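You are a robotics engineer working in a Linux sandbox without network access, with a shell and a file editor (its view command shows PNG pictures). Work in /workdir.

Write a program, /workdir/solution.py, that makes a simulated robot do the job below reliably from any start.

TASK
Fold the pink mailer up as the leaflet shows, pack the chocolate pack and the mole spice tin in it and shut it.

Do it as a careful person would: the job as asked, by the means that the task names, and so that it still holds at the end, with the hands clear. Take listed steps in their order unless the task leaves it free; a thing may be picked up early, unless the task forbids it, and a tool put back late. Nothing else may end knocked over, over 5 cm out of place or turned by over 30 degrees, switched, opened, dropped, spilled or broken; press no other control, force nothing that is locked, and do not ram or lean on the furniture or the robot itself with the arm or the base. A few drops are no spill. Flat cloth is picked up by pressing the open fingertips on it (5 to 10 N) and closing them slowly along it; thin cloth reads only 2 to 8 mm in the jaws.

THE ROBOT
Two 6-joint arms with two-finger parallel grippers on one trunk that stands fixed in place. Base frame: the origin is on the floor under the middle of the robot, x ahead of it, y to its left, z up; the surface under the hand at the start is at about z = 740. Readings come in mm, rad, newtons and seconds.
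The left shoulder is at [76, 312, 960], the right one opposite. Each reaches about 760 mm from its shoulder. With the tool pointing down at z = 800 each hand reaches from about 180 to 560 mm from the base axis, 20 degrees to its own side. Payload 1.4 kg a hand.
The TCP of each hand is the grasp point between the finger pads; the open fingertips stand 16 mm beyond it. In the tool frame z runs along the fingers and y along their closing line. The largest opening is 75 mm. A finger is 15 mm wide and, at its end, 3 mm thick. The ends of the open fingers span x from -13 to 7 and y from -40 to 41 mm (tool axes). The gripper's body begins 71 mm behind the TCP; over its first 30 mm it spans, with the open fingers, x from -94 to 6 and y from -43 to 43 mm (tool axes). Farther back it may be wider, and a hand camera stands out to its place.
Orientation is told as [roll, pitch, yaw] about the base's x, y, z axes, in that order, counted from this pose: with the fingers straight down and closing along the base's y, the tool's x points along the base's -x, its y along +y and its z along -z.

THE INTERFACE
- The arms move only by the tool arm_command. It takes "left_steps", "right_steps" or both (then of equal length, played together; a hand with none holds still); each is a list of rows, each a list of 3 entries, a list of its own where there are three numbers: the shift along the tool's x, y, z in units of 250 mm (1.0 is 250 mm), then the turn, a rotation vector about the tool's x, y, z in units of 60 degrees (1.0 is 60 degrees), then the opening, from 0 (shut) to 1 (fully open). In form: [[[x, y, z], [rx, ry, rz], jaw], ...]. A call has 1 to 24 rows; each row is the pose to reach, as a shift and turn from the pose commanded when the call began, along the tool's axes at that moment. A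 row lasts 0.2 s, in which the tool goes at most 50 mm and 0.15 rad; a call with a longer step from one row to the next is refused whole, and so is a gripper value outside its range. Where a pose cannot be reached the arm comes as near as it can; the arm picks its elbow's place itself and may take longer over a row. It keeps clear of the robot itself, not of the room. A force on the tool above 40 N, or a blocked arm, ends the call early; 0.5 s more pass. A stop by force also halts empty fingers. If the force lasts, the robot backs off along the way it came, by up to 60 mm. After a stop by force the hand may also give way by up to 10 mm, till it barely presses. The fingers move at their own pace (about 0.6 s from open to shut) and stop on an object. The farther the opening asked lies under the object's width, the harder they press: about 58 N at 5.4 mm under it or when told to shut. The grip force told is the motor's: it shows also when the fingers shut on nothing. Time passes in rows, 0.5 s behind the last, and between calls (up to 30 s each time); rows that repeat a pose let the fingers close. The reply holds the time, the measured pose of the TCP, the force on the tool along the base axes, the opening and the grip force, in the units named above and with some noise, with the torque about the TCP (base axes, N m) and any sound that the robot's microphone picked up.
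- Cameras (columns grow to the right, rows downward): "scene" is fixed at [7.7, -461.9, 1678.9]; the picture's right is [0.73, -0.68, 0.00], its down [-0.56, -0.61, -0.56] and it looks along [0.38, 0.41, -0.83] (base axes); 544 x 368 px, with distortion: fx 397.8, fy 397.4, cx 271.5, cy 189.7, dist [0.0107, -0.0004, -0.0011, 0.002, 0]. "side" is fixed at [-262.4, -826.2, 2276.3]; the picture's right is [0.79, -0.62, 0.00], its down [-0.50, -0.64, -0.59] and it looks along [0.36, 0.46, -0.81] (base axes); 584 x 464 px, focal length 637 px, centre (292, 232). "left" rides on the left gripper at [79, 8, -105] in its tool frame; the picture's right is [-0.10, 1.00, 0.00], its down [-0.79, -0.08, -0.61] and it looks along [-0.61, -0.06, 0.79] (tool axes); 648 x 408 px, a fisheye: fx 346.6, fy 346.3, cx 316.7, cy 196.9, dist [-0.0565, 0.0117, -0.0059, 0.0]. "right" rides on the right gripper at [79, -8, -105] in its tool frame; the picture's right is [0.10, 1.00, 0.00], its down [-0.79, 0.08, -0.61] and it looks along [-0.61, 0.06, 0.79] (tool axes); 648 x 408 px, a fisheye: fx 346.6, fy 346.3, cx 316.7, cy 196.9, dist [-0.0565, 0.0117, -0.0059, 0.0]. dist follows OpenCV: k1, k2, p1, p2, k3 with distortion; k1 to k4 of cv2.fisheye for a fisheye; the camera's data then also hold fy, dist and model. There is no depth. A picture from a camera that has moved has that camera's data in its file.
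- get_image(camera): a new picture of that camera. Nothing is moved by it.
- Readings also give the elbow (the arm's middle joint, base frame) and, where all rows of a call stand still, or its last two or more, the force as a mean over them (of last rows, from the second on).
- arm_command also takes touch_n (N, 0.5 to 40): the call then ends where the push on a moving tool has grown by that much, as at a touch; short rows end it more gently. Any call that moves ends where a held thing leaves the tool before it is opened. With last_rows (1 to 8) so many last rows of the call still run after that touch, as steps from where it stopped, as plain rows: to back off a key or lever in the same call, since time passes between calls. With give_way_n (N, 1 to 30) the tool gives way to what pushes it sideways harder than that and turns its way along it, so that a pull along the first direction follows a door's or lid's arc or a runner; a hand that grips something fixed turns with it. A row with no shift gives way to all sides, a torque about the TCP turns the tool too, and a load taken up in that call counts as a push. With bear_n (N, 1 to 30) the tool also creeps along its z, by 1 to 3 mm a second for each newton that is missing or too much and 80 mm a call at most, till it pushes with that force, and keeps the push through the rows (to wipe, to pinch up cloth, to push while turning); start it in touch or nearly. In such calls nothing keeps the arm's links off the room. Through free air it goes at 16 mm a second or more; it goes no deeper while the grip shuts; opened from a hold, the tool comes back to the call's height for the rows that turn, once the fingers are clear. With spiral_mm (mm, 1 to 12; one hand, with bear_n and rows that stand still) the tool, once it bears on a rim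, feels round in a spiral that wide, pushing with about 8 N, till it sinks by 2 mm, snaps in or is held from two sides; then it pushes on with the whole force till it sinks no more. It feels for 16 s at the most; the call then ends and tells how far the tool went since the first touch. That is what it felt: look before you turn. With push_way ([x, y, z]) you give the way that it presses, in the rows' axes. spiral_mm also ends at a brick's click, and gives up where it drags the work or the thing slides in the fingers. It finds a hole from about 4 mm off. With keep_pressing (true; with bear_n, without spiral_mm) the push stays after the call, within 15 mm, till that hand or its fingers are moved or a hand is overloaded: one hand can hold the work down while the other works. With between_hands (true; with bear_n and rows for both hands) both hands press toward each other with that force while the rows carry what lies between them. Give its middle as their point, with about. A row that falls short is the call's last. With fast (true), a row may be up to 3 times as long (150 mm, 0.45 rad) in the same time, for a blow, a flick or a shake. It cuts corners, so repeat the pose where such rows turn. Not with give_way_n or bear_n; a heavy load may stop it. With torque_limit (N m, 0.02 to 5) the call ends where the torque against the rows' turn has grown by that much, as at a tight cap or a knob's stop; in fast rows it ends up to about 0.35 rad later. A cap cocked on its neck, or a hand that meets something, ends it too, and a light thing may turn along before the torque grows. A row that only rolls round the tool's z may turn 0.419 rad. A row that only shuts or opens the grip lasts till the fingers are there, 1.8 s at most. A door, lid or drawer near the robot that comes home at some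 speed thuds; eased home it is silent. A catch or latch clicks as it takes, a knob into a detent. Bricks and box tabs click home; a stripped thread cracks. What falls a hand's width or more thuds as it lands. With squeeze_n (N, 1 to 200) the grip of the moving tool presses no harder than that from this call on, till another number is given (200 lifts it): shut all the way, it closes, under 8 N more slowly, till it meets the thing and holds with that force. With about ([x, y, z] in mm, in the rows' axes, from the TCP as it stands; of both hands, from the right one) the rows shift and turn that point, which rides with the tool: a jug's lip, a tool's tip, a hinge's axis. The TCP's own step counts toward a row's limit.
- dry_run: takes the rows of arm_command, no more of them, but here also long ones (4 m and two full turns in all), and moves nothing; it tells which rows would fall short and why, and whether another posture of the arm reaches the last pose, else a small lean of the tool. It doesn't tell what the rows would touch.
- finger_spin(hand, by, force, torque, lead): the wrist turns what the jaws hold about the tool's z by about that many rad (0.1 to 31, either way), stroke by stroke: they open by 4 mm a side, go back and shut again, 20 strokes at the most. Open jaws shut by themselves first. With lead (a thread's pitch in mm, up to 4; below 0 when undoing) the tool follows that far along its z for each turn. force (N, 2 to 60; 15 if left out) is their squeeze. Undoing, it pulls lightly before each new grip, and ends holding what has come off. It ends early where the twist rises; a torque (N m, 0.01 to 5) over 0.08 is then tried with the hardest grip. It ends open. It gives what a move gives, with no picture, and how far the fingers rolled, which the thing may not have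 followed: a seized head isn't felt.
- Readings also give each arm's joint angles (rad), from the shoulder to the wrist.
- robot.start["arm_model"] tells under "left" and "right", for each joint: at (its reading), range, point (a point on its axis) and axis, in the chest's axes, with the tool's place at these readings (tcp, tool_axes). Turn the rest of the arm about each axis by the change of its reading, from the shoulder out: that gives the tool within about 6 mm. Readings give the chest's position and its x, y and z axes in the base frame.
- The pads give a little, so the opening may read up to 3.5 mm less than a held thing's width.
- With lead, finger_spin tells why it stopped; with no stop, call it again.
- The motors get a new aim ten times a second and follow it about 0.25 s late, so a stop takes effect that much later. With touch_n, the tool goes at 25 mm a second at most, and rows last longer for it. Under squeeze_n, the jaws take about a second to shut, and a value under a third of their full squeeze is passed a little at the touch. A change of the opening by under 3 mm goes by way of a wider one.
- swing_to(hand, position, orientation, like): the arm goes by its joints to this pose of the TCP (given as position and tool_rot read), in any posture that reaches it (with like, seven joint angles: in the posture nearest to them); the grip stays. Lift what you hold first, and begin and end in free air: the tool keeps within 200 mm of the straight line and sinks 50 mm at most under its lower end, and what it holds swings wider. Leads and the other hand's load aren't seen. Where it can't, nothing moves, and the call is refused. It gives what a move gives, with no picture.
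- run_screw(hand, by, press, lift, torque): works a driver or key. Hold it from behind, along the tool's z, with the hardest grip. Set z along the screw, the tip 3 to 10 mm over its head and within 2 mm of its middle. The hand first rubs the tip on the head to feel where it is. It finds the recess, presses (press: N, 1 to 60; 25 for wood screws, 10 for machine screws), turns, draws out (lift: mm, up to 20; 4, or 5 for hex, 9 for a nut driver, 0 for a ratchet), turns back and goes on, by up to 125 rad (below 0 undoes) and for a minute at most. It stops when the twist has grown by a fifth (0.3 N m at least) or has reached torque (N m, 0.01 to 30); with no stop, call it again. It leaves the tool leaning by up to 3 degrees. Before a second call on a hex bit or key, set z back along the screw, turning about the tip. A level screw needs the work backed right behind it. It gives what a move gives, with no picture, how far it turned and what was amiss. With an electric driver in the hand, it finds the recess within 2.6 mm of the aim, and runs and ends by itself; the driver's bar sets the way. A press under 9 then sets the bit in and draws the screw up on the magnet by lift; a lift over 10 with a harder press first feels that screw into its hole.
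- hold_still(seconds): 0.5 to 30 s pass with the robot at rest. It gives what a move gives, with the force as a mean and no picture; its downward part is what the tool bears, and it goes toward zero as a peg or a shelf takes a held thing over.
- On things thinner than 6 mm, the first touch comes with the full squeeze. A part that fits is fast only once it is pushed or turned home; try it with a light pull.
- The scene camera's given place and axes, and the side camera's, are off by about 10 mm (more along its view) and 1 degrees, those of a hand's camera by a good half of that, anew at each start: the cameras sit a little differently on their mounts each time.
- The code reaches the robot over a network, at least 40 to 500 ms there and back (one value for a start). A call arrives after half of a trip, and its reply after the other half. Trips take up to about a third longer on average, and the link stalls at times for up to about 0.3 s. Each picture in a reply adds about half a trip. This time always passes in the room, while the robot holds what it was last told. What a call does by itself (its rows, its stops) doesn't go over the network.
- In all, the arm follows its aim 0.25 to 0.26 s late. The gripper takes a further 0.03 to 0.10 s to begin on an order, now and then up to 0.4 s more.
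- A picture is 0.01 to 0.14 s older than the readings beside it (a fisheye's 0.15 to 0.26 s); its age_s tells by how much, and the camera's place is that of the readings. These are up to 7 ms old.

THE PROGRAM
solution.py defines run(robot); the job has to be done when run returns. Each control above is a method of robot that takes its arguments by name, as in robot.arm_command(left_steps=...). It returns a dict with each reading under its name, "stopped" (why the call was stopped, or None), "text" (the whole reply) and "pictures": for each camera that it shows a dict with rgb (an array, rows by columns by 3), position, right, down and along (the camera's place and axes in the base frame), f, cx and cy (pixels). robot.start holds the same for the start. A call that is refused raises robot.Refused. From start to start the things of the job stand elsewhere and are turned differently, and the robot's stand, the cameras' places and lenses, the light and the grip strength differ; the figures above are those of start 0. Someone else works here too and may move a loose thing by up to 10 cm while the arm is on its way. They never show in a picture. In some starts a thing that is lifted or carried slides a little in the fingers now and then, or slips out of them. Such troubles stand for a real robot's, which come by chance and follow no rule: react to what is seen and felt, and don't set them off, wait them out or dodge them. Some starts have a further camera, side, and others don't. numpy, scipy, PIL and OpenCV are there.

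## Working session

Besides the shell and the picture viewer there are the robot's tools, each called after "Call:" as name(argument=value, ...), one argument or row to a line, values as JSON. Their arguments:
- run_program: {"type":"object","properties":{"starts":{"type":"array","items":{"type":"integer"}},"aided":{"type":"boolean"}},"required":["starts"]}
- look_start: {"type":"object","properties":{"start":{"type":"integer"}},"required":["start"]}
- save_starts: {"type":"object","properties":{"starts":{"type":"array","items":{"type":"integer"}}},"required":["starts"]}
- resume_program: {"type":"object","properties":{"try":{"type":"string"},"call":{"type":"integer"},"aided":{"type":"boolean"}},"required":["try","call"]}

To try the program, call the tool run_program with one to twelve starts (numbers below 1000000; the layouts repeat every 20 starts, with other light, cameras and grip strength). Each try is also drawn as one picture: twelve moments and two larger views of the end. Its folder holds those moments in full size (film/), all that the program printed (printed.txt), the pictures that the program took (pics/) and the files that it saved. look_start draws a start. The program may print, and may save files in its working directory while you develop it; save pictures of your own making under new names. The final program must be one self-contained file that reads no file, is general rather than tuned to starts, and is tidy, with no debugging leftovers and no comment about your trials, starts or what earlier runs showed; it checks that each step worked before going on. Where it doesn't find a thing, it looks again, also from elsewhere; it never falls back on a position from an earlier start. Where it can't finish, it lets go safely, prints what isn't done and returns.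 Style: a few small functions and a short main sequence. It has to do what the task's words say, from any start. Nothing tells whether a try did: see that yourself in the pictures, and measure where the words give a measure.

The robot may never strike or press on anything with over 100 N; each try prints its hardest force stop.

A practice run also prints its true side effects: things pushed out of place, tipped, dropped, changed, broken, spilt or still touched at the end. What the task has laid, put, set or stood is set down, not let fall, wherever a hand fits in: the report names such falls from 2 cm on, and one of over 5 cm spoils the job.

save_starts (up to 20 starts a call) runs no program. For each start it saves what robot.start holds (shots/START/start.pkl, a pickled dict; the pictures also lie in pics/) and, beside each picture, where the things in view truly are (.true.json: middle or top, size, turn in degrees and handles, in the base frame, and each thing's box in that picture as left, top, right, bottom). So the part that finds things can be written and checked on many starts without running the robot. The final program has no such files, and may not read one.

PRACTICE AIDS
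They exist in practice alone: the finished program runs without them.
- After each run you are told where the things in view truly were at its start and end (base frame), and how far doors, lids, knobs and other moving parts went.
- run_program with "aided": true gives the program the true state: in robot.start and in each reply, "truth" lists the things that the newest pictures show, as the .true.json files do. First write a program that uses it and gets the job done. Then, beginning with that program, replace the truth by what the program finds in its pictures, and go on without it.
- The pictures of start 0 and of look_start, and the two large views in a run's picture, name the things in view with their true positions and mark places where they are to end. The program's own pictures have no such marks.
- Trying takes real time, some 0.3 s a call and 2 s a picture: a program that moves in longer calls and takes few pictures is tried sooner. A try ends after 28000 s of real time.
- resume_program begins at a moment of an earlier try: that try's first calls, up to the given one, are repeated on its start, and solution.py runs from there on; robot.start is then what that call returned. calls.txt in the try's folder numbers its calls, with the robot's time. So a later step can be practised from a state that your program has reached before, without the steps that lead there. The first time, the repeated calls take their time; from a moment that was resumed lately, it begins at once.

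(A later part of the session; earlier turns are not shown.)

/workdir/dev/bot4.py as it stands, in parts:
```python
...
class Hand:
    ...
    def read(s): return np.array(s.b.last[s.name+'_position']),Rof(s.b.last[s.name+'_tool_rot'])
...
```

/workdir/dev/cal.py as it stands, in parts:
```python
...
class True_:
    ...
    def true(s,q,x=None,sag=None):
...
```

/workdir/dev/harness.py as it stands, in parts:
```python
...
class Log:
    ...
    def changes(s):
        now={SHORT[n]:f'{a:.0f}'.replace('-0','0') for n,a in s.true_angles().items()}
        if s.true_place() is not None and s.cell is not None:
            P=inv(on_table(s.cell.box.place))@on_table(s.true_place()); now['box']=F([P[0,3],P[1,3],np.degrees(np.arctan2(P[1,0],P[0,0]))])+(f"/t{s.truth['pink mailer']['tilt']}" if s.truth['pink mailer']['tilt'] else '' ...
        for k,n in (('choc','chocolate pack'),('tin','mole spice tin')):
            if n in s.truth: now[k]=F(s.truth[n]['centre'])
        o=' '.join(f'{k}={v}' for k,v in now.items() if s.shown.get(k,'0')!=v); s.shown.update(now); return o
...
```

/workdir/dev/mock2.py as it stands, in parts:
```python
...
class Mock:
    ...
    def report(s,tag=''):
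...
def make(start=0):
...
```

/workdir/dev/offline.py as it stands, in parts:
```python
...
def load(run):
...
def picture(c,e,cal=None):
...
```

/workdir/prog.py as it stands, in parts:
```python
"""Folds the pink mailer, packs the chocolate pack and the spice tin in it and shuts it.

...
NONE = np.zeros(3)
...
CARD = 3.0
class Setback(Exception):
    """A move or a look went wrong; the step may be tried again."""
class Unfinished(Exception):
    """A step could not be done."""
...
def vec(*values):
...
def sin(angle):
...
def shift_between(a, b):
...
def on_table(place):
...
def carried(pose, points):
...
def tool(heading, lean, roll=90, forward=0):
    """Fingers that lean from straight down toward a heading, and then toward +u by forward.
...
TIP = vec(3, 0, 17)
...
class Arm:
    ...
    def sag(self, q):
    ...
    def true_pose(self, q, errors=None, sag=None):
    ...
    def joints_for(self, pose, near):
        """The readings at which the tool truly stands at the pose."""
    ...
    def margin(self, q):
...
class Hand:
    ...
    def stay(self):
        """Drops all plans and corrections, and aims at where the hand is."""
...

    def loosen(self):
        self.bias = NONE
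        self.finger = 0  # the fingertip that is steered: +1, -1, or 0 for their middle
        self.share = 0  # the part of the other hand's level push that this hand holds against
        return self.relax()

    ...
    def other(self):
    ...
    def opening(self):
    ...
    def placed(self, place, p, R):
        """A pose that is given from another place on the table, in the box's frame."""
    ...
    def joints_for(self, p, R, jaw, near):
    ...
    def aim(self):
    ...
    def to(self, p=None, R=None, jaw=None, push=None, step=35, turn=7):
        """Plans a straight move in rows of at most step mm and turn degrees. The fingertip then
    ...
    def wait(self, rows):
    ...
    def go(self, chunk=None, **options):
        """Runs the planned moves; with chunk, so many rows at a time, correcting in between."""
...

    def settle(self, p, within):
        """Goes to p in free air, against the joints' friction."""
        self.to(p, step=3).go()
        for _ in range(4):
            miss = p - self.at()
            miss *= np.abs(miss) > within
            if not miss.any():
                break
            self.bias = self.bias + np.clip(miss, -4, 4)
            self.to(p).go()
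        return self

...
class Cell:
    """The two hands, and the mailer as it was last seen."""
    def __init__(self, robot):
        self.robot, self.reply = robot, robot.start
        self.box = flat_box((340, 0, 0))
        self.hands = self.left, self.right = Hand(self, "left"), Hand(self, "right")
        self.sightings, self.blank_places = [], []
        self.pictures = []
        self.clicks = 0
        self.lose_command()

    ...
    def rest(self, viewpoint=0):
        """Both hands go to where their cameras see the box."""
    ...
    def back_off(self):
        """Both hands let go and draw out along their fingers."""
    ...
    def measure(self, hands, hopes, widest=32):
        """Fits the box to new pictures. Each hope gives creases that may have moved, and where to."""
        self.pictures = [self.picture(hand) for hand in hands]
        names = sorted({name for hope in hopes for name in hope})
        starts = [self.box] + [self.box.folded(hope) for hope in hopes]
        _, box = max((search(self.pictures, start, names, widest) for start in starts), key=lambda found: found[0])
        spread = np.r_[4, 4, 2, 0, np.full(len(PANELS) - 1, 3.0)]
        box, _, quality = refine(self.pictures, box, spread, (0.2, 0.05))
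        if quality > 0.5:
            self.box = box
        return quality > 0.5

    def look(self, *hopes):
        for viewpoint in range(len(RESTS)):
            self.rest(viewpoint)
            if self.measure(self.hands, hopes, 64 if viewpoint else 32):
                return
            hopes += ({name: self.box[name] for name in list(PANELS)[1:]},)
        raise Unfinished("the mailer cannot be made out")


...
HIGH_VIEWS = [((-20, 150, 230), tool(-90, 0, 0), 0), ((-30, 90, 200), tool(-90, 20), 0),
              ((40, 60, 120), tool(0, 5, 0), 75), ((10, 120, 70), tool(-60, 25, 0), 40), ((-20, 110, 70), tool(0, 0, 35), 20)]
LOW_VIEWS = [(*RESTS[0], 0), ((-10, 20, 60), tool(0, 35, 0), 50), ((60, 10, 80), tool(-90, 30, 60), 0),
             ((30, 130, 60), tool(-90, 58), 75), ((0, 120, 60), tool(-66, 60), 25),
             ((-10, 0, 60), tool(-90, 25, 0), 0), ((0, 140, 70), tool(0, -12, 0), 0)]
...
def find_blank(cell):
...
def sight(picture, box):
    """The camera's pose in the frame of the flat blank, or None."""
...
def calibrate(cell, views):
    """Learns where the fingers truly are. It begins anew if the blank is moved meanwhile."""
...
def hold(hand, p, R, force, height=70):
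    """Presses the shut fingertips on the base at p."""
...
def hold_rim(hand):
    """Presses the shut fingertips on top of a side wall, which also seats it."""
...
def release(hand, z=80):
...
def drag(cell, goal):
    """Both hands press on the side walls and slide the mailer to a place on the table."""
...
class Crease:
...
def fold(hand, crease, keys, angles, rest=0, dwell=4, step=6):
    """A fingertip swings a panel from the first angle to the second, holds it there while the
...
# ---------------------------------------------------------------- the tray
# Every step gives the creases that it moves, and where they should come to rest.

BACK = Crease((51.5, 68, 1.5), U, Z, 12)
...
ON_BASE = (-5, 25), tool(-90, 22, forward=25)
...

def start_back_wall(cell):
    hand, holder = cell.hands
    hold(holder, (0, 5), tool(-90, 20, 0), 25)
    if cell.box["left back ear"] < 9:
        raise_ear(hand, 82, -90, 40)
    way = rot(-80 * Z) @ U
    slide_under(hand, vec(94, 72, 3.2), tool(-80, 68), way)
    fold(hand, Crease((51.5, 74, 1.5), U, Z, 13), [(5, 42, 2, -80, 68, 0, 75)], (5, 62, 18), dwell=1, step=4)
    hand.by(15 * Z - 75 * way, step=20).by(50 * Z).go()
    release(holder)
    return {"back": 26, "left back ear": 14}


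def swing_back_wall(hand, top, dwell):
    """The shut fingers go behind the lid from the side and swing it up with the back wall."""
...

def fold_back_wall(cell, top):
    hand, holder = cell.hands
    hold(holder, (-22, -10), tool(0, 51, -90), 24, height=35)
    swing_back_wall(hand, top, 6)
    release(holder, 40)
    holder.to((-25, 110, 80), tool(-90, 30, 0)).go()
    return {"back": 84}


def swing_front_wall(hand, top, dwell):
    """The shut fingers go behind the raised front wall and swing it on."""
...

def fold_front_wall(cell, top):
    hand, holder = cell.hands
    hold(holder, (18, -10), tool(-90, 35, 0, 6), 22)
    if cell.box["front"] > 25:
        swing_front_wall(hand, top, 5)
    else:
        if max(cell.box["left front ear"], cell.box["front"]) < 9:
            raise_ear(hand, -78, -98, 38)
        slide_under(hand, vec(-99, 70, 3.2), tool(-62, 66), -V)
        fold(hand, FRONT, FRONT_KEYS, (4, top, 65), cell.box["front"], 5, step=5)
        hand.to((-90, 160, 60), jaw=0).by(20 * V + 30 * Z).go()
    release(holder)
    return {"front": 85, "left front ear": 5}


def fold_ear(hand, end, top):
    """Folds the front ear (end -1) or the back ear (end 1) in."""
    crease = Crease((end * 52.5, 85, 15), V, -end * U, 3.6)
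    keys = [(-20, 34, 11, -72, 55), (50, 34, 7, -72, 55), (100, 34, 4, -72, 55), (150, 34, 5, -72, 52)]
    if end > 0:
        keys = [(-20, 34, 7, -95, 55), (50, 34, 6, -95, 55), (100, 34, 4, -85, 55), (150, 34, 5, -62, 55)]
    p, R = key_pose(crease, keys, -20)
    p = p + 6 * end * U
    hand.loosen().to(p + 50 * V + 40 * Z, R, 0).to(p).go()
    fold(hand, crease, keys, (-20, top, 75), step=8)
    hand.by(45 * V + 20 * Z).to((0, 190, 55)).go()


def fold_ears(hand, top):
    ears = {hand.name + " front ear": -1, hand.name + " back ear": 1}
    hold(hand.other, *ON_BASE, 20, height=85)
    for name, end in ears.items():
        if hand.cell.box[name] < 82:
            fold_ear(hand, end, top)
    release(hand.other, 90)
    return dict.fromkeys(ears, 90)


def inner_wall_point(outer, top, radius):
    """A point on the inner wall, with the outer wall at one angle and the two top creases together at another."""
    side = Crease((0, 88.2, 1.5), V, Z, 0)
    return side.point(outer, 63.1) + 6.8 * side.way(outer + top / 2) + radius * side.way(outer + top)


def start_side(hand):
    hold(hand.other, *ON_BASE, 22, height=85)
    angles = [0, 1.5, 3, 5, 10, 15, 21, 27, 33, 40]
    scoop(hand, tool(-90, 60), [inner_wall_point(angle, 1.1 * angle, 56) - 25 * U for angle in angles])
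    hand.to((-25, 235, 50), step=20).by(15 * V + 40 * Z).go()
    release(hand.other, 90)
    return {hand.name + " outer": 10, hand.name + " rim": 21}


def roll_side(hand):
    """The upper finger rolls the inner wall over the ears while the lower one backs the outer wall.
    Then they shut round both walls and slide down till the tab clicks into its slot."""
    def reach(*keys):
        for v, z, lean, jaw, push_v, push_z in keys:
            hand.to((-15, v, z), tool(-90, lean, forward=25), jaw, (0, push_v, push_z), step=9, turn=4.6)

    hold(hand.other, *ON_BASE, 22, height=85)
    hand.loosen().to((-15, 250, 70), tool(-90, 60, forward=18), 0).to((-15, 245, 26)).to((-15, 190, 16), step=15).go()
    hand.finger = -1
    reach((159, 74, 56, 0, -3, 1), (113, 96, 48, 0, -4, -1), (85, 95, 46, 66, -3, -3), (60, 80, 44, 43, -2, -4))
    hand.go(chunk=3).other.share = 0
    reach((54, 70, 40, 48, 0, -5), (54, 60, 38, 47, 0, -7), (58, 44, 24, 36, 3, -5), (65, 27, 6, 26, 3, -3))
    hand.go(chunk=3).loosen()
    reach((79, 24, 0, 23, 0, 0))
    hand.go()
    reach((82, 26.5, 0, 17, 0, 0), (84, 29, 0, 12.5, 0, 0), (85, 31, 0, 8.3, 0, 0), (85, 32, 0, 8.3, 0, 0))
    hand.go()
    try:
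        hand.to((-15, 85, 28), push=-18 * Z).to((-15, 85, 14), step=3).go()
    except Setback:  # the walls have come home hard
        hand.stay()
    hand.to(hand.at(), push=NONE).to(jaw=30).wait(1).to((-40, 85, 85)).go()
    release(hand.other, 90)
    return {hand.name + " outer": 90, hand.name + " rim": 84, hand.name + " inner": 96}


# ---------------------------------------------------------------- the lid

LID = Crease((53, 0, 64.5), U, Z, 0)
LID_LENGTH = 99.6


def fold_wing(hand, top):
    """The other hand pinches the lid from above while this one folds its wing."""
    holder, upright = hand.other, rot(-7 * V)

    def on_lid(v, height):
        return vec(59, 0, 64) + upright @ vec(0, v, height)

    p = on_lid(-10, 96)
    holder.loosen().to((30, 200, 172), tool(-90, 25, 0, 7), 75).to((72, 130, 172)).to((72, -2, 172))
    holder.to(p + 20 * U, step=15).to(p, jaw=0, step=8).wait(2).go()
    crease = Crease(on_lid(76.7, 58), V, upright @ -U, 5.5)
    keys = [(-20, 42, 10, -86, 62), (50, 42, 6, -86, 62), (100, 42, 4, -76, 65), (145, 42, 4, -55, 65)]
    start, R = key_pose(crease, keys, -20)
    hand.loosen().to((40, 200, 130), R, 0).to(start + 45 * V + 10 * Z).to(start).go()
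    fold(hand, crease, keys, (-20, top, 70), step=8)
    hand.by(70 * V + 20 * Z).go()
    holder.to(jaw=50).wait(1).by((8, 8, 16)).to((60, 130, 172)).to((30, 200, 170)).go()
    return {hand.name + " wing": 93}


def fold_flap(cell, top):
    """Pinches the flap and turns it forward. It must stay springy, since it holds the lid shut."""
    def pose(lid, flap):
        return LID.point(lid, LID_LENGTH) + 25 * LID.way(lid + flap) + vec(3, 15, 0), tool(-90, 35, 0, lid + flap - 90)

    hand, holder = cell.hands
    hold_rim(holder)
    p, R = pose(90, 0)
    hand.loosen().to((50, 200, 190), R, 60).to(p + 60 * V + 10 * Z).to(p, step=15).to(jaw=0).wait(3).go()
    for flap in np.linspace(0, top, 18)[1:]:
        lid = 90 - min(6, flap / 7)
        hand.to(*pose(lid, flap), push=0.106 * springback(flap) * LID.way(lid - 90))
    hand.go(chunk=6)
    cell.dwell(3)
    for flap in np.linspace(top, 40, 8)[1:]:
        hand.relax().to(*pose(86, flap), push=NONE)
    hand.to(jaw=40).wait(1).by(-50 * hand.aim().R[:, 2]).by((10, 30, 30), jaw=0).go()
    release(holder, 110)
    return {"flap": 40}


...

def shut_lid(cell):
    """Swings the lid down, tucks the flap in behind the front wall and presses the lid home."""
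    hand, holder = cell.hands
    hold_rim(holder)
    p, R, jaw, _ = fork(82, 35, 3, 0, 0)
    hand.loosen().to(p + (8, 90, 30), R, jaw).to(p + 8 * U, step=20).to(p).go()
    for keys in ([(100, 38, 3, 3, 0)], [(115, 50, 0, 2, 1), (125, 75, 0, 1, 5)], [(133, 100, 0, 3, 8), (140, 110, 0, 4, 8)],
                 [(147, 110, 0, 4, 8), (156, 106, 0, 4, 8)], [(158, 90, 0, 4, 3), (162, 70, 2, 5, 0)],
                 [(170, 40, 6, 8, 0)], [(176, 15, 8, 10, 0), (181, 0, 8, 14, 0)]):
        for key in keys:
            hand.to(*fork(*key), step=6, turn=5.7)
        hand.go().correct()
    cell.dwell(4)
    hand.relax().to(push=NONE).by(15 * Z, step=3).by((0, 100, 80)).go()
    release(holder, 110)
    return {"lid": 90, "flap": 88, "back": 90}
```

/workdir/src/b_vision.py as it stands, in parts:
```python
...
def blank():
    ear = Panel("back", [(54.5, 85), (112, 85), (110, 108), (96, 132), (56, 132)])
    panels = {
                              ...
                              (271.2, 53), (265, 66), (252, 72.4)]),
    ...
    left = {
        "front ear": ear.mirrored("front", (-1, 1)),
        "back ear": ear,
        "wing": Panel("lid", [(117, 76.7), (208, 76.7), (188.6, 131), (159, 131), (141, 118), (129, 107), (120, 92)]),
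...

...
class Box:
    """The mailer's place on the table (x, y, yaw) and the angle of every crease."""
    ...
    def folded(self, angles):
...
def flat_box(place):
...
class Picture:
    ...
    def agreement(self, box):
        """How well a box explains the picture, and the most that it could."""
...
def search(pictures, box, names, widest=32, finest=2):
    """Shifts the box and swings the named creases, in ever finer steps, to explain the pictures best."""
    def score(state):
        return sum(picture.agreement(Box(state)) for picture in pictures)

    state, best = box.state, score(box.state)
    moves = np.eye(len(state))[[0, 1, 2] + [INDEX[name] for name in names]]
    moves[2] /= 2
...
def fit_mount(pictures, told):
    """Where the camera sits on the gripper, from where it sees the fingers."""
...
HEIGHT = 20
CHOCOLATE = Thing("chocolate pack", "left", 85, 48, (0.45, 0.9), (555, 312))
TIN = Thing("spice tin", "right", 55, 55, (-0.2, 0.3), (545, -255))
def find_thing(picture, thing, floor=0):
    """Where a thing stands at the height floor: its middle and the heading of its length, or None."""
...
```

```bash
cd /workdir; cat > /tmp/s.py <<'EOF'
import sys,os,json,time; sys.path.insert(0,'/workdir/dev')
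from offline import *
D={}
for r in ('066_start2','066_start3','066_start15','066_start12','066_start17','066_start13'):
    c,E=load(r); cal=E[-1]['cal']; 
    for h in c.hands:
        own=[e for e in E if e['cam']==h.name]; P=[picture(c,e,cal) for e in own]
        ph=[p for p,e in zip(P,own) if 'photo' in e['where']]
        mount=fit_mount(ph[:5],h.arm.told_mount); m2=fit_mount(ph[5:] or ph,h.arm.told_mount)
        S=[]
        for p,e in zip(P,own):
            cam=sight(p,flat_box(e['place']))
            if cam is not None: S.append((p.q,cam,e['place'],e['where'],e['call']))
        print(r,h.name,len(S),'of',len(own),'mount',shift_between(h.arm.told_mount,mount),'tipdiff',carried(m2@inv(mount),TIP)-TIP)
        D[r,h.name]=dict(arm=h.arm,mount=mount,m2=m2,S=S)
    print([ (e['call'],e['place']) for e in E[::12]])
pickle.dump(D,open('/tmp/D.pkl','wb'))
EOF
python3 /tmp/s.py; grep -h "CAL" runs/066*/out.txt | cut -c1-260
```

```text
066_start2 left 32 of 32 mount [-2.1  0.8 -0.9  1.   0.  -0.3] tipdiff [-0.4 -0.1  0.6]
066_start2 right 29 of 32 mount [-0.3  1.6 -4.9  0.3  0.6  0.3] tipdiff [-0.3  0.1  0.5]
[(4, array([336., 191., -24.])), (36, array([349.1,  40.1,  -8.9])), (60, array([349.1,  40.1,  -8.9])), (85, array([349.1,  40.1,  -8.9])), (111, array([349.1,  40.1,  -8.9])), (136, array([349.1,  40.1,  -8.9]))]
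066_start3 left 15 of 15 mount [-0.8  4.5  2.4  1.   0.2  0.3] tipdiff [-0.1 -0.   0.2]
066_start3 right 15 of 15 mount [-6.5  0.7 -3.1  1.  -0.6  0.1] tipdiff [ 0.3 -0.1 -0.5]
[(4, array([392., -38., -39.])), (35, array([363.4,  -9.8, -25.3])), (60, array([363.4,  -9.8, -25.3]))]
066_start15 left 15 of 15 mount [-2.1  3.7 -2.9  1.1  0.6 -0. ] tipdiff [-0.1 -0.   0.2]
066_start15 right 15 of 15 mount [ 2.8  6.2  4.9  0.7  0.4 -0.3] tipdiff [-0.5  0.   0.9]
[(4, array([270.,  -3.,  36.])), (35, array([336.9, -16.4,  11.6])), (60, array([336.9, -16.4,  11.6]))]
066_start12 left 15 of 15 mount [-3.4  1.4  5.9  1.3  0.5 -0.3] tipdiff [ 0.4  0.1 -0.7]
066_start12 right 15 of 15 mount [ 3.2  2.5  9.6  0.6  0.1 -0.5] tipdiff [-0.  0.  0.]
[(4, array([298., 223.,  27.])), (37, array([338.8,  33.5,   7.7])), (62, array([338.8,  33.5,   7.7]))]
066_start17 left 15 of 15 mount [0.4 0.6 8.8 1.6 0.2 0.3] tipdiff [ 0. -0.  0.]
066_start17 right 15 of 15 mount [ 3.4 -0.   2.9  1.   0.7  0.5] tipdiff [-0.   0.1  0.1]
[(4, array([377.,  90.,  12.])), (35, array([351.2,  21.3,   8.8])), (60, array([351.2,  21.3,   8.8]))]
066_start13 left 15 of 15 mount [ 5.1 -0.4 10.8  0.1  0.  -0.8] tipdiff [-0.2 -0.   0.5]
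066_start13 right 15 of 15 mount [ 2.  -1.5  2.4  1.2  0.2  0. ] tipdiff [-0.7  0.1  1.1]
[(4, array([ 328., -140.,   16.])), (35, array([346. , -39.6,   7.1])), (60, array([346. , -39.6,   7.1]))]
  CAL miss 0.6,0.5,0.7,0.3,0.7,0.9,0.8,1.3,0.7,1.7 place 291.1,220.6,25.7 true [298. 223.  27.]
  CAL miss 1.5,1.0,1.0,1.0,1.0,1.6,1.0,1.1,1.5,2.3,1.4,1.6,1.9,1.1,2.1,0.9,0.6,1.4,0.9,2.0,1.6,0.9,1.7,1.3 place 340.9,32.9,8.1 true [350.  37.   9.]
  CAL miss 0.4,0.6,0.6,0.5,0.6,0.9,0.7,1.1,0.4,0.9 place 332.5,-138.4,15.1 true [ 328. -140.   16.]
  CAL miss 0.7,0.8,0.8,0.3,0.9,1.1,0.9,1.6,1.0,1.0,0.8,1.4,1.4,1.1,1.7,1.3,1.5,1.1,1.0,1.2,1.0,1.1,0.7,0.5 place 344.9,-41.8,7.5 true [340. -41.   8.]
  CAL miss 0.5,0.7,0.4,0.6,0.7,0.7,0.5,0.8,0.3,0.8 place 262.0,-3.8,35.6 true [270.  -3.  36.]
  CAL miss 0.6,1.3,0.7,0.5,1.0,1.1,0.9,1.1,1.4,0.8,0.9,0.9,0.7,1.1,1.3,0.8,0.7,1.2,1.5,1.2,1.5,0.7,0.8,0.8 place 335.8,-16.6,11.5 true [345. -15.  12.]
  CAL miss 0.4,0.8,0.7,0.3,0.8,1.2,1.3,0.3,0.9 place 377.5,84.7,10.8 true [377.  90.  12.]
  CAL miss 0.7,1.1,0.7,0.6,0.9,1.6,1.6,0.8,1.0,0.5,1.3,1.1,1.6,1.0,1.2,1.0,1.1,1.5,0.8,0.8,0.8 place 351.6,20.2,9.1 true [352.  26.  10.]
  CAL miss 0.7,0.8,0.4,0.3,0.4,0.7,0.6,0.3 place 338.5,188.3,-24.9 true [336. 191. -24.]
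  CAL miss 1.0,0.6,1.4,0.8,1.0,0.5,0.7,0.3,0.6,0.5 place 383.1,-31.2,-37.3 true [392. -38. -39.]
  CAL miss 2.1,1.5,1.1,1.0,0.8,0.5,1.0,0.6,0.7,1.1,1.2,1.2,2.0,2.7,1.9,0.8,1.3,0.7,0.8,0.9,1.3,1.2,0.4,0.2 place 363.4,-8.8,-26.0 true [373. -16. -27.]
```

```bash
cd /workdir; cat > /tmp/s2.py <<'EOF'
import sys,os,json,time; sys.path.insert(0,'/workdir/dev')
from offline import *
import prog
np.set_printoptions(precision=2)
D=pickle.load(open('/tmp/D.pkl','rb'))
TRUE={'066_start3':[(392,-38,-39),(373,-16,-27)],'066_start15':[(270,-3,36),(345,-15,12)],'066_start12':[(298,223,27),(350,37,9)],'066_start17':[(377,90,12),(352,26,10)],'066_start13':[(328,-140,16),(340,-41,8)]}
prog.FLEX=np.ones(6)
def fit(r,base=8,flexs=0,back=0,gain=0,flex0=vec(0,.05,0,.75,.6,0),fixplace=False):
    rows=[]
    for k,h in enumerate(('left','right')):
        d=D[r,h]
        for q,cam,pl,w,call in d['S']: rows.append((k,d['arm'],q,d['arm'].sag(q),cam@inv(d['mount']),int(call>30)))
    sp=np.r_[[1.5]*6,[base]*3,[base/5]*3,[2.5]*3,[1]*3,vec(0,.1,.1,.6,.6,.6)*flexs,vec(0,0,0,1,1,1)*back,[gain]*6]+1e-9
    def miss(x):
        X=x[:72].reshape(2,-1)*sp; pl=x[72:].reshape(2,3)
        if fixplace: pl=np.array(TRUE[r])+.1*pl
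        return np.array([shift_between(on_table(pl[e])@P,a.true_pose(q,X[k,:18],(flex0+X[k,18:24])*t+X[k,24:30]*np.tanh(t/.1)+X[k,30:]*np.sin(np.radians(q-a.home)))) for k,a,q,t,P,e in rows])
    W=vec(1,1,1,2,2,2)
    x=least_squares(lambda x:np.r_[(miss(x)*W).ravel(),.5*x[:72],.1*x[72:]*fixplace],np.r_[np.zeros(72),np.ravel(TRUE[r])*(not fixplace)],max_nfev=5).x
    m=miss(x); return np.sqrt((m**2).mean(0)),x[:72].reshape(2,-1)*sp,x[72:].reshape(2,3)-np.array(TRUE[r])*(not fixplace)
for name,kw in (('cur',{}),('nobase',dict(base=0)),('flex',dict(flexs=1)),('back',dict(flexs=1,back=.5)),('gain',dict(flexs=1,gain=1)),('flex nobase',dict(flexs=1,base=0))):
    R=[fit(r,**kw) for r in TRUE]; print(name,np.mean([r[0] for r in R],0),'gauge',[r[2][0].round().tolist() for r in R])
    X=np.concatenate([r[1] for r in R])
    if name in('flex','back','gain','flex nobase'): print('  mean',X.mean(0)[[*range(6,36)]]); print('  sd  ',X.std(0)[[*range(6,36)]])
EOF
time python3 /tmp/s2.py
```

```text
cur [0.63 0.58 0.61 0.15 0.17 0.14] gauge [[-9.0, 8.0, 2.0], [-7.0, -1.0, -0.0], [-7.0, -4.0, -1.0], [0.0, -6.0, -1.0], [5.0, 0.0, -0.0]]
nobase [0.87 0.79 0.85 0.21 0.2  0.16] gauge [[-7.0, 12.0, 2.0], [-6.0, -2.0, -1.0], [-3.0, -5.0, -2.0], [2.0, -9.0, -2.0], [5.0, -1.0, -1.0]]
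flex [0.59 0.55 0.56 0.13 0.14 0.14] gauge [[-8.0, 8.0, 2.0], [-7.0, -0.0, -0.0], [-7.0, -3.0, -1.0], [1.0, -5.0, -1.0], [5.0, 1.0, -0.0]]
  mean [-0.   -0.   -3.2  -0.13 -0.86 -0.24  1.05  0.19 -2.72  0.01 -1.1  -0.3  -0.   -0.03  0.04 -0.12  0.21 -0.    0.    0.   -0.   -0.   -0.    0.    0.   -0.    0.    0.
 -0.    0.  ]
  sd   [2.6  1.59 1.49 0.17 0.31 0.5  0.63 0.73 1.17 0.09 0.08 0.45 0.   0.02 0.03 0.13 0.27 0.   0.   0.   0.   0.   0.   0.   0.   0.   0.   0.   0.   0.  ]
back [0.58 0.53 0.56 0.13 0.14 0.14] gauge [[-8.0, 8.0, 2.0], [-7.0, -0.0, -0.0], [-7.0, -3.0, -1.0], [1.0, -5.0, -1.0], [5.0, 1.0, -0.0]]
  mean [-0.    0.   -3.19 -0.13 -0.86 -0.24  1.05  0.18 -2.71  0.01 -1.1  -0.29  0.   -0.03  0.04 -0.15  0.18 -0.    0.    0.   -0.    0.02  0.01 -0.   -0.   -0.   -0.   -0.
  0.    0.  ]
  sd   [2.59 1.61 1.53 0.17 0.31 0.5  0.64 0.73 1.14 0.09 0.08 0.46 0.   0.02 0.03 0.14 0.29 0.   0.   0.   0.   0.06 0.1  0.   0.   0.   0.   0.   0.   0.  ]
gain [0.47 0.52 0.49 0.13 0.14 0.13] gauge [[-8.0, 9.0, 2.0], [-7.0, -0.0, -0.0], [-6.0, -4.0, -1.0], [1.0, -6.0, -1.0], [5.0, 0.0, -0.0]]
  mean [-0.   -0.   -3.89 -0.15 -0.89 -0.25  1.07  0.17 -3.12  0.01 -1.1  -0.31  0.   -0.02 -0.01 -0.01  0.04  0.    0.    0.   -0.   -0.   -0.   -0.   -0.04 -0.34 -0.3  -0.11
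 -0.09 -0.11]
  sd   [2.38 1.18 1.93 0.19 0.35 0.44 0.62 0.74 1.1  0.1  0.1  0.46 0.   0.04 0.03 0.22 0.11 0.   0.   0.   0.   0.   0.   0.   0.24 0.23 0.24 0.24 0.18 0.07]
flex nobase [0.74 0.7  0.66 0.2  0.21 0.17] gauge [[-6.0, 11.0, 2.0], [-5.0, -2.0, -1.0], [-4.0, -4.0, -1.0], [3.0, -8.0, -2.0], [6.0, -0.0, -1.0]]
  mean [-0.    0.   -0.   -0.    0.   -0.    1.19  0.24 -2.11  0.03 -1.18 -0.32  0.   -0.05  0.11  0.03 -0.11  0.    0.   -0.    0.    0.   -0.    0.   -0.    0.   -0.   -0.
  0.   -0.  ]
  sd   [0.   0.   0.   0.   0.   0.   0.67 0.74 1.24 0.11 0.09 0.46 0.   0.04 0.04 0.16 0.24 0.   0.   0.   0.   0.   0.   0.   0.   0.   0.   0.   0.   0.  ]
real	0m49.425s
user	1m1.078s
sys	0m0.085s
```

```bash
cd /workdir; python3 - <<'EOF'
import re
s=open('src/e_folds.py').read()
s=re.sub(r'\n    return (\{.*\}|dict\.fromkeys\(ears, 90\))\n','\n',s)
s=s.replace("# Every step gives the creases that it moves, and where they should come to rest.\n","")
s=s.replace("def start_back_wall(cell):\n    hand, holder = cell.hands\n","def start_back_wall(hand, _):\n    holder = hand.other\n").replace('if cell.box["left back ear"] < 9','if hand.cell.box["left back ear"] < 9')
s=s.replace("def fold_back_wall(cell, top):\n    hand, holder = cell.hands\n","def fold_back_wall(hand, more):\n    holder = hand.other\n").replace("swing_back_wall(hand, top, 6)","swing_back_wall(hand, 146 + more, 6)")
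s=s.replace("def fold_front_wall(cell, top):\n    hand, holder = cell.hands\n","def fold_front_wall(hand, more):\n    cell, holder, top = hand.cell, hand.other, 149 + more\n")
s=s.replace("def fold_ears(hand, top):","def fold_ears(hand, more):").replace("fold_ear(hand, end, top)\n","fold_ear(hand, end, 150 + 2 * more)\n")
s=s.replace("def start_side(hand):","def start_side(hand, _):").replace("def roll_side(hand):","def roll_side(hand, _):")
s=s.replace("def fold_wing(hand, top):","def fold_wing(hand, more):").replace("fold(hand, crease, keys, (-20, top, 70), step=8)","fold(hand, crease, keys, (-20, 145 + 2 * more, 70), step=8)")
s=s.replace("def fold_flap(cell, top):","def fold_flap(hand, _):").replace("""    hand, holder = cell.hands
    hold_rim(holder)
    p, R = pose(90, 0)""","""    cell, holder, top = hand.cell, hand.other, 85
    hold_rim(holder)
    p, R = pose(90, 0)""")
s=s.replace("def shut_lid(cell):","def shut_lid(hand, _):").replace("""    hand, holder = cell.hands
    hold_rim(holder)
    p, R, jaw""","""    cell, holder = hand.cell, hand.other
    hold_rim(holder)
    p, R, jaw""")
s=s.replace('''def inner_wall_point(''','''def right_walls(hand, more):
    """Sets the front and back walls upright again, so that the ears' corners let the side roll over."""
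    box = hand.cell.box
    hold(hand.other, *ON_BASE, 20, height=85)
    if box["back"] < 84:
        swing_back_wall(hand, 98 + more, 1)
    if box["front"] < 86:
        swing_front_wall(hand, 100 + more, 1)
    release(hand.other, 90)


def inner_wall_point(''')
s=s.replace('''

# ---------------------------------------------------------------- the lid
''','''

def seat_side(hand, _):
    hold_rim(hand)
    release(hand, 110)


# ---------------------------------------------------------------- the lid
''')
open('src/e_folds.py','w').write(s)

s=open('src/b_vision.py').read()
s=s.replace('''    def score(state):
        return sum(picture.agreement(Box(state)) for picture in pictures)
''','''    def score(state):
        if np.abs(state[3:] - 60).max() > 95:
            return -np.inf
        return sum(picture.agreement(Box(state)) for picture in pictures) - np.abs(state - box.state)[3:].sum()
''')
open('src/b_vision.py','w').write(s)

s=open('src/c_cell.py').read()
s=s.replace("""        self.pictures = []
""","""        self.pictures = []
        self.things = {}  # where the things to be packed were last seen on the table
""")
s=s.replace("""        if quality > 0.5:
            self.box = box
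        return quality > 0.5
""","""        if quality > 0.5:
            self.box = box
        return quality > 0.5
""")
open('src/c_cell.py','w').write(s)
EOF
cat > src/f_things.py <<'EOF'


# ---------------------------------------------------------------- the things to be packed

THINGS = CHOCOLATE, TIN
FLOORS = {CHOCOLATE: CARD, TIN: CARD + HEIGHT}  # the tin goes on top of the chocolate
SEARCH_VIEWS = [((440, 270, 190), tool(0, 0, 0)), ((330, 290, 200), tool(0, -10, 0)), ((470, 390, 180), tool(10, 10, 0)),
                ((400, 120, 230), tool(-20, 0, 0)), ((260, 220, 220), tool(-30, -15, 0))]
ORIGIN = 0, 0, 0


def seek(hand, thing):
    """Looks for a thing on the table, from one place after the other."""
    for view in SEARCH_VIEWS:
        hand.loosen().to(*hand.placed(ORIGIN, *view), 75).wait(2).go()
        place = find_thing(hand.cell.picture(hand), thing)
        if place is not None:
            hand.cell.things[thing] = place
            return place
    raise Setback(f"the {thing.name} is not to be seen")


def grip_for(hand, thing, place):
    """The heading and lean with which the arm takes a thing most easily."""
    def ease(grip):
        try:
            poses = [hand.placed((*place[:2], grip[0]), z * Z, tool(0, grip[1], 0)) for z in (5, 60)]
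            return min(12, *(hand.arm.margin(hand.joints_for(*pose, 0, hand.arm.home)) for pose in poses)) - grip[1] / 20
        except Setback:
            return -np.inf

    outward = np.degrees(np.arctan2(*(place[:2] - hand.arm.points[0][:2])[::-1]))
    headings = [place[2], place[2] + 180] if thing.length > thing.width else [outward]
    return max(((heading, lean) for heading in headings for lean in (12, 20, 28, 36, 44, 4)), key=ease)


def check_grip(hand, thing):
    if abs(hand.opening() - thing.width) > 7:
        raise Setback(f"the {thing.name} is not in the hand")


def pick(hand, thing, place, floor=0):
    """Takes a thing by its sides, once a look from close by shows it under the hand. Gives the lean."""
    for _ in range(4):
        heading, lean = grip_for(hand, thing, place)
        p, R = hand.placed((*place[:2], heading), (floor + 6) * Z, tool(0, lean, 0))
        above = p + 55 * Z - 25 * R[:, 2] * (1, 1, 0)
        hand.loosen().to((*above[:2], max(above[2], hand.aim().p[2] - 40)), R, 75).to(above).wait(2).go()
        seen = find_thing(hand.cell.picture(hand), thing, floor)
        seen = seek(hand, thing) if seen is None else seen
        turned = abs((seen[2] - place[2] + 90) % 180 - 90) * (thing.length > thing.width)
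        place, moved = seen, norm(seen[:2] - place[:2])
        if moved < 15 and turned < 10:
            break
    else:
        raise Setback(f"the {thing.name} does not keep its place")
    p = hand.placed(place, (floor + 6) * Z, R)[0]
    hand.settle(p + 24 * Z, (2.5, 2.5, 2.5), step=12).to(p, step=6).go()
    hand.to(jaw=0).wait(6).go(squeeze_n=25)
    check_grip(hand, thing)
    return lean


def put(hand, thing, p, R, height):
    """Carries the held thing at a height, sets it down at p and lets go."""
    hand.loosen().to((*hand.aim().p[:2], height), step=15).to((*p[:2], height), R, step=25).go()
    check_grip(hand, thing)
    hand.settle(vec(*p[:2], height), (2, 2, 5)).to(p + 14 * Z, step=10).go()
    try:
        hand.to(p + 5 * Z, step=2).go(touch_n=12)
    except Setback:  # it stands
        hand.halt()
    check_grip(hand, thing)
    hand.to(jaw=thing.width + 10).wait(2).go(squeeze_n=200)
    hand.to((*p[:2], 110), step=15).go()


def in_the_way(thing, place):
    """Whether a thing lies where the blank or the hands will pass."""
    corners = cv2.boxPoints((tuple(place[:2]), (thing.length, thing.width), place[2] * (thing.length > thing.width)))
    x, y = corners.T * [[1], [np.sign(thing.spot[1])]]
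    return y.min() < 350 and x.min() < 495 or y.min() < abs(thing.spot[1]) - 42 and x.min() < 610


def park(hand, thing):
    lean = pick(hand, thing, hand.cell.things[thing])
    put(hand, thing, *hand.placed((*thing.spot, 0), NONE, tool(0, max(lean, 12) if thing is TIN else lean, 0)), 24)


def look_into_tray(hand, thing):
    """Where a thing lies in the tray, or None."""
    for v in (45, 25):
        hand.loosen().to((0, v, 125), tool(-90, 12, 0), 75).wait(2).go()
        place = find_thing(hand.cell.picture(hand), thing, FLOORS[thing])
        if place is not None and norm(place[:2] - hand.cell.box.place[:2]) < 70:
            return place
    return None


def pack(hand, thing):
    """Puts a thing in the middle of the tray, clear of the flap and the wings, and says whether it is there."""
    cell = hand.cell
    lean = pick(hand, thing, cell.things[thing] if thing in cell.things else seek(hand, thing))
    del cell.things[thing]
    put(hand, thing, vec(2, 0, FLOORS[thing]), tool(-90, lean, 0), 95)
    return look_into_tray(hand, thing) is not None
EOF
cat > src/z_main.py <<'EOF'


# ---------------------------------------------------------------- the job

def attempt(cell, action, *hopes):
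    """Runs an action, backs off if it goes wrong, and looks at what has come of it."""
    outcome = None
    try:
        outcome = action()
    except Setback:
        cell.back_off()
    cell.look(*hopes)
    return outcome


def make_room(cell, x, within=(12, 18, 5)):
    """Clears the things out of the way and brings the mailer to where the hands can work on it."""
    for _ in range(8):
        blocking = [thing for thing, place in cell.things.items() if in_the_way(thing, place)]
        if blocking:
            hand = getattr(cell, blocking[0].side)
            attempt(cell, lambda: (park(hand, blocking[0]), seek(hand, blocking[0])))
        elif (np.abs(cell.box.place - (x, 0, 0)) > within).any():
            attempt(cell, lambda: drag(cell, vec(x, 0, 0)))
        else:
            return
    raise Unfinished("the mailer could not be brought into place")


def ensure(hand, step, what, goals, x=430, tries=4):
    """Repeats a step, ever more firmly, till it is seen to have worked. The goals give, for each
    crease that it moves, the least angle that will do and the angle to expect."""
    cell = hand.cell
    for count in range(tries + 1):
        if all(cell.box[name] >= least for name, (least, _) in goals.items()):
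            return
        if count < tries:
            make_room(cell, x)
            attempt(cell, lambda: step(hand, 3 * count), {name: hope for name, (_, hope) in goals.items()})
    raise Unfinished(f"could not {what}")


def prepare(cell):
    find_blank(cell)
    calibrate(cell, HIGH_VIEWS)
    for thing in THINGS:
        seek(getattr(cell, thing.side), thing)
    make_room(cell, 340)
    calibrate(cell, LOW_VIEWS)
    cell.look()


def fold_walls(cell):
    ensure(cell.left, start_back_wall, "lift the back wall", {"back": (18, 26), "left back ear": (-90, 14)}, x=340)
    ensure(cell.left, fold_back_wall, "fold the back wall up", {"back": (76, 84)}, x=385)
    ensure(cell.left, fold_front_wall, "fold the front wall up", {"front": (78, 85), "left front ear": (-90, 5)})


def fold_all_ears(cell):
    for hand in cell.hands:
        ears = {f"{hand.name} {end} ear": (80, 90) for end in ("front", "back")}
        ensure(hand, fold_ears, f"fold the {hand.name} ears in", ears)


def fold_side(hand):
    outer, rim, inner = (f"{hand.name} {panel}" for panel in ("outer", "rim", "inner"))
    ensure(hand.cell.left, right_walls, "set the walls upright", {"back": (81, 84), "front": (83, 86)})
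    ensure(hand, start_side, f"lift the {hand.name} side", {outer: (5, 10), rim: (10, 21)})
    ensure(hand, roll_side, f"roll the {hand.name} side over", {outer: (80, 90), rim: (70, 84), inner: (80, 96)})
    attempt(hand.cell, lambda: seat_side(hand, 0), {rim: 92, inner: 87})


def pack_things(cell):
    for thing in THINGS:
        for _ in range(5):
            if attempt(cell, lambda: pack(getattr(cell, thing.side), thing)):
                break
        else:
            raise Unfinished(f"could not pack the {thing.name}")


def close_lid(cell):
    for hand in cell.hands:
        ensure(hand, fold_wing, f"fold the {hand.name} wing", {hand.name + " wing": (86, 93)})
    ensure(cell.left, fold_flap, "fold the flap", {"flap": (25, 40)})
    ensure(cell.left, shut_lid, "shut the lid", {"lid": (84, 90), "flap": (60, 88), "back": (0, 90)})


def run(robot):
    cell = Cell(robot)
    try:
        prepare(cell)
        fold_walls(cell)
        fold_all_ears(cell)
        for hand in cell.hands:
            fold_side(hand)
        pack_things(cell)
        close_lid(cell)
    except (Unfinished, Setback) as why:
        cell.back_off()
        print("Not done:", why)
EOF
python3 - <<'EOF'
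s=open('/workdir/src/a_core.py').read()
s=s.replace('''    def loosen(self):
''','''    def halt(self):
        """Like stay, but keeps the grip."""
        jaw = self.last.jaw
        self.stay()
        self.last = self.last._replace(jaw=jaw)

    def loosen(self):
''')
s=s.replace("def settle(self, p, within):","def settle(self, p, within, step=3):").replace("self.to(p, step=3).go()\n        for _","self.to(p, step=step).go()\n        for _")
open('/workdir/src/a_core.py','w').write(s)
s=open('/workdir/src/c_cell.py').read()
s=s.replace("""            if self.measure(self.hands, hopes, 64 if viewpoint else 32):
                return
""","""            if self.measure(self.hands, hopes, 64 if viewpoint else 32):
                return self.note_things()
""").replace('''    def look(self, *hopes):''','''    def note_things(self):
        for picture in self.pictures:
            for thing in self.things:
                place = find_thing(picture, thing) if picture.hand.name == thing.side else None
                if place is not None and norm(place[:2] - self.things[thing][:2]) > 12:
                    self.things[thing] = place

    def look(self, *hopes):''')
open('/workdir/src/c_cell.py','w').write(s)
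EOF
./build.sh; cat > /tmp/k4.py <<'EOF'
import sys,json,glob; sys.path.insert(0,'/workdir/dev')
from mock2 import *
import prog as P
for s in range(20):
    m,c=make(s); T={}
    for f in glob.glob(f'/workdir/shots/{s}/pics/*.true.json'):
        d=json.load(open(f)); T.update({t['name']:t for t in (d if isinstance(d,list) else d['things'])})
    b=T['pink mailer']; c.box=flat_box((*b['centre'][:2],b['yaw']+90))
    W={th:vec(*T[n]['centre'][:2],T[n]['yaw']) for th,n in ((CHOCOLATE,'chocolate pack'),(TIN,'mole spice tin'))}
    P.find_thing=lambda p,th,floor=0:W[th] if not floor else c.box.place
    P.check_grip=lambda h,t:None; c.note_things=lambda:None
    o=[]
    try:
        c.look()
        for th in THINGS:
            h=getattr(c,th.side); P.seek(h,th); o.append(np.round(P.grip_for(h,th,W[th])).tolist())
            if in_the_way(th,W[th]): P.park(h,th); W[th]=vec(*th.spot,0); o.append('parked'); assert not in_the_way(th,W[th]); c.look()
        P.drag(c,vec(340,0,0)); c.look(); m.bad.pop('drag',None) if 0 else None
        c.box=flat_box((430,0,0)).folded({'back':88,'front':86,**{f'{s} {n}':90 for s in('left','right') for n in('front ear','back ear','outer','rim','inner')}}); c.look(); c.things=dict(W)
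        for th in THINGS: P.pack(getattr(c,th.side),th); c.look()
    except Setback as e: o.append(str(e)+str([f.name for f in traceback.extract_tb(e.__traceback__)][1:-3]))
    m.report(f'{s} {o}')
EOF
python3 /tmp/k4.py 2>&1 | cut -c1-170
```

```text
== 0 [[-7.0, 20.0], 'parked', [14.0, 4.0], 'parked'] t=111 calls=54
   pack>put lrail/flap:-16 rrail/flap:-16 lfing+/flap:-13 rfing-/flap:-12 rfing+/flap:-12 rfing-/lid:-11 lfing+/lid:-11 rfing+/lid:-11 lfing-/flap:-11
   pack>look_into_tray rfing-/flap:-4 lfing+/flap:-4
   look>rest rfing-/flap:-3 lfing+/flap:-3 lrail/flap:-0 rrail/flap:-0
== 1 [[-45.0, 4.0], "a pose is out of reach['park', 'pick', 'to']"] t=5 calls=2
== 2 [[23.0, 12.0], [26.0, 4.0], 'parked'] t=98 calls=44
   pack>put rrail/flap:-16 lrail/flap:-16 rfing-/flap:-12 rfing+/flap:-12 rfing-/lid:-11 rfing+/lid:-11 rfing-/right wing:-9 lfing+/flap:-9 rfing+/right wing:-8
   pack>look_into_tray rfing-/flap:-4 lfing+/flap:-4
   look>rest rfing-/flap:-3 lfing+/flap:-3 lrail/flap:-0 rrail/flap:-0
== 3 [[42.0, 4.0], "a pose is out of reach['park', 'put', 'to']"] t=21 calls=11
== 4 [[46.0, 4.0], "a pose is out of reach['park', 'put', 'to']"] t=21 calls=11
== 5 [[320.0, 36.0], [15.0, 12.0], "a pose is out of reach['park', 'pick', 'to']"] t=8 calls=3
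== 6 [[-81.0, 4.0], "a pose is out of reach['park', 'put', 'to']"] t=22 calls=11
== 7 [[25.0, 4.0], "a pose is out of reach['park', 'put', 'to']"] t=20 calls=11
== 8 [[47.0, 4.0], "a pose is out of reach['park', 'put', 'to']"] t=21 calls=11
== 9 [[-29.0, 4.0], "a pose is out of reach['park', 'put', 'to']"] t=21 calls=11
== 10 [[110.0, 4.0], [22.0, 4.0], 'parked', 'a pose is out of reach[]'] t=52 calls=23
== 11 [[25.0, 4.0], "a pose is out of reach['park', 'put', 'to']"] t=20 calls=11
== 12 [[352.0, 4.0], [33.0, 4.0], 'parked'] t=100 calls=45
   drag lJ6:0
   pack>put rrail/flap:-16 lrail/flap:-16 rfing-/flap:-12 rfing+/flap:-12 rfing-/lid:-11 rfing+/lid:-11 rfing-/right wing:-9 rfing+/right wing:-8 rmotor/flap:-8
   pack>look_into_tray lfing+/flap:-4 rfing-/flap:-4
   look>rest rfing-/flap:-3 lfing+/flap:-3 rrail/flap:-0 lrail/flap:-0
== 13 [[58.0, 4.0], "a pose is out of reach['park', 'put', 'to']"] t=22 calls=11
== 14 [[-7.0, 20.0], "a pose is out of reach['park', 'pick', 'to']"] t=6 calls=2
== 15 [[20.0, 4.0], "a pose is out of reach['park', 'put', 'to']"] t=18 calls=11
== 16 [[290.0, 12.0], "a pose is out of reach['park', 'pick', 'to']"] t=6 calls=2
== 17 [[62.0, 4.0], [12.0, 4.0], 'parked', "a pose is out of reach['pack', 'put', 'to']"] t=50 calls=23
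   pack>pick lJ4:1
== 18 [[-88.0, 4.0], "a pose is out of reach['park', 'put', 'to']"] t=22 calls=11
== 19 [[13.0, 4.0], "a pose is out of reach['park', 'put', 'to']"] t=19 calls=11
```

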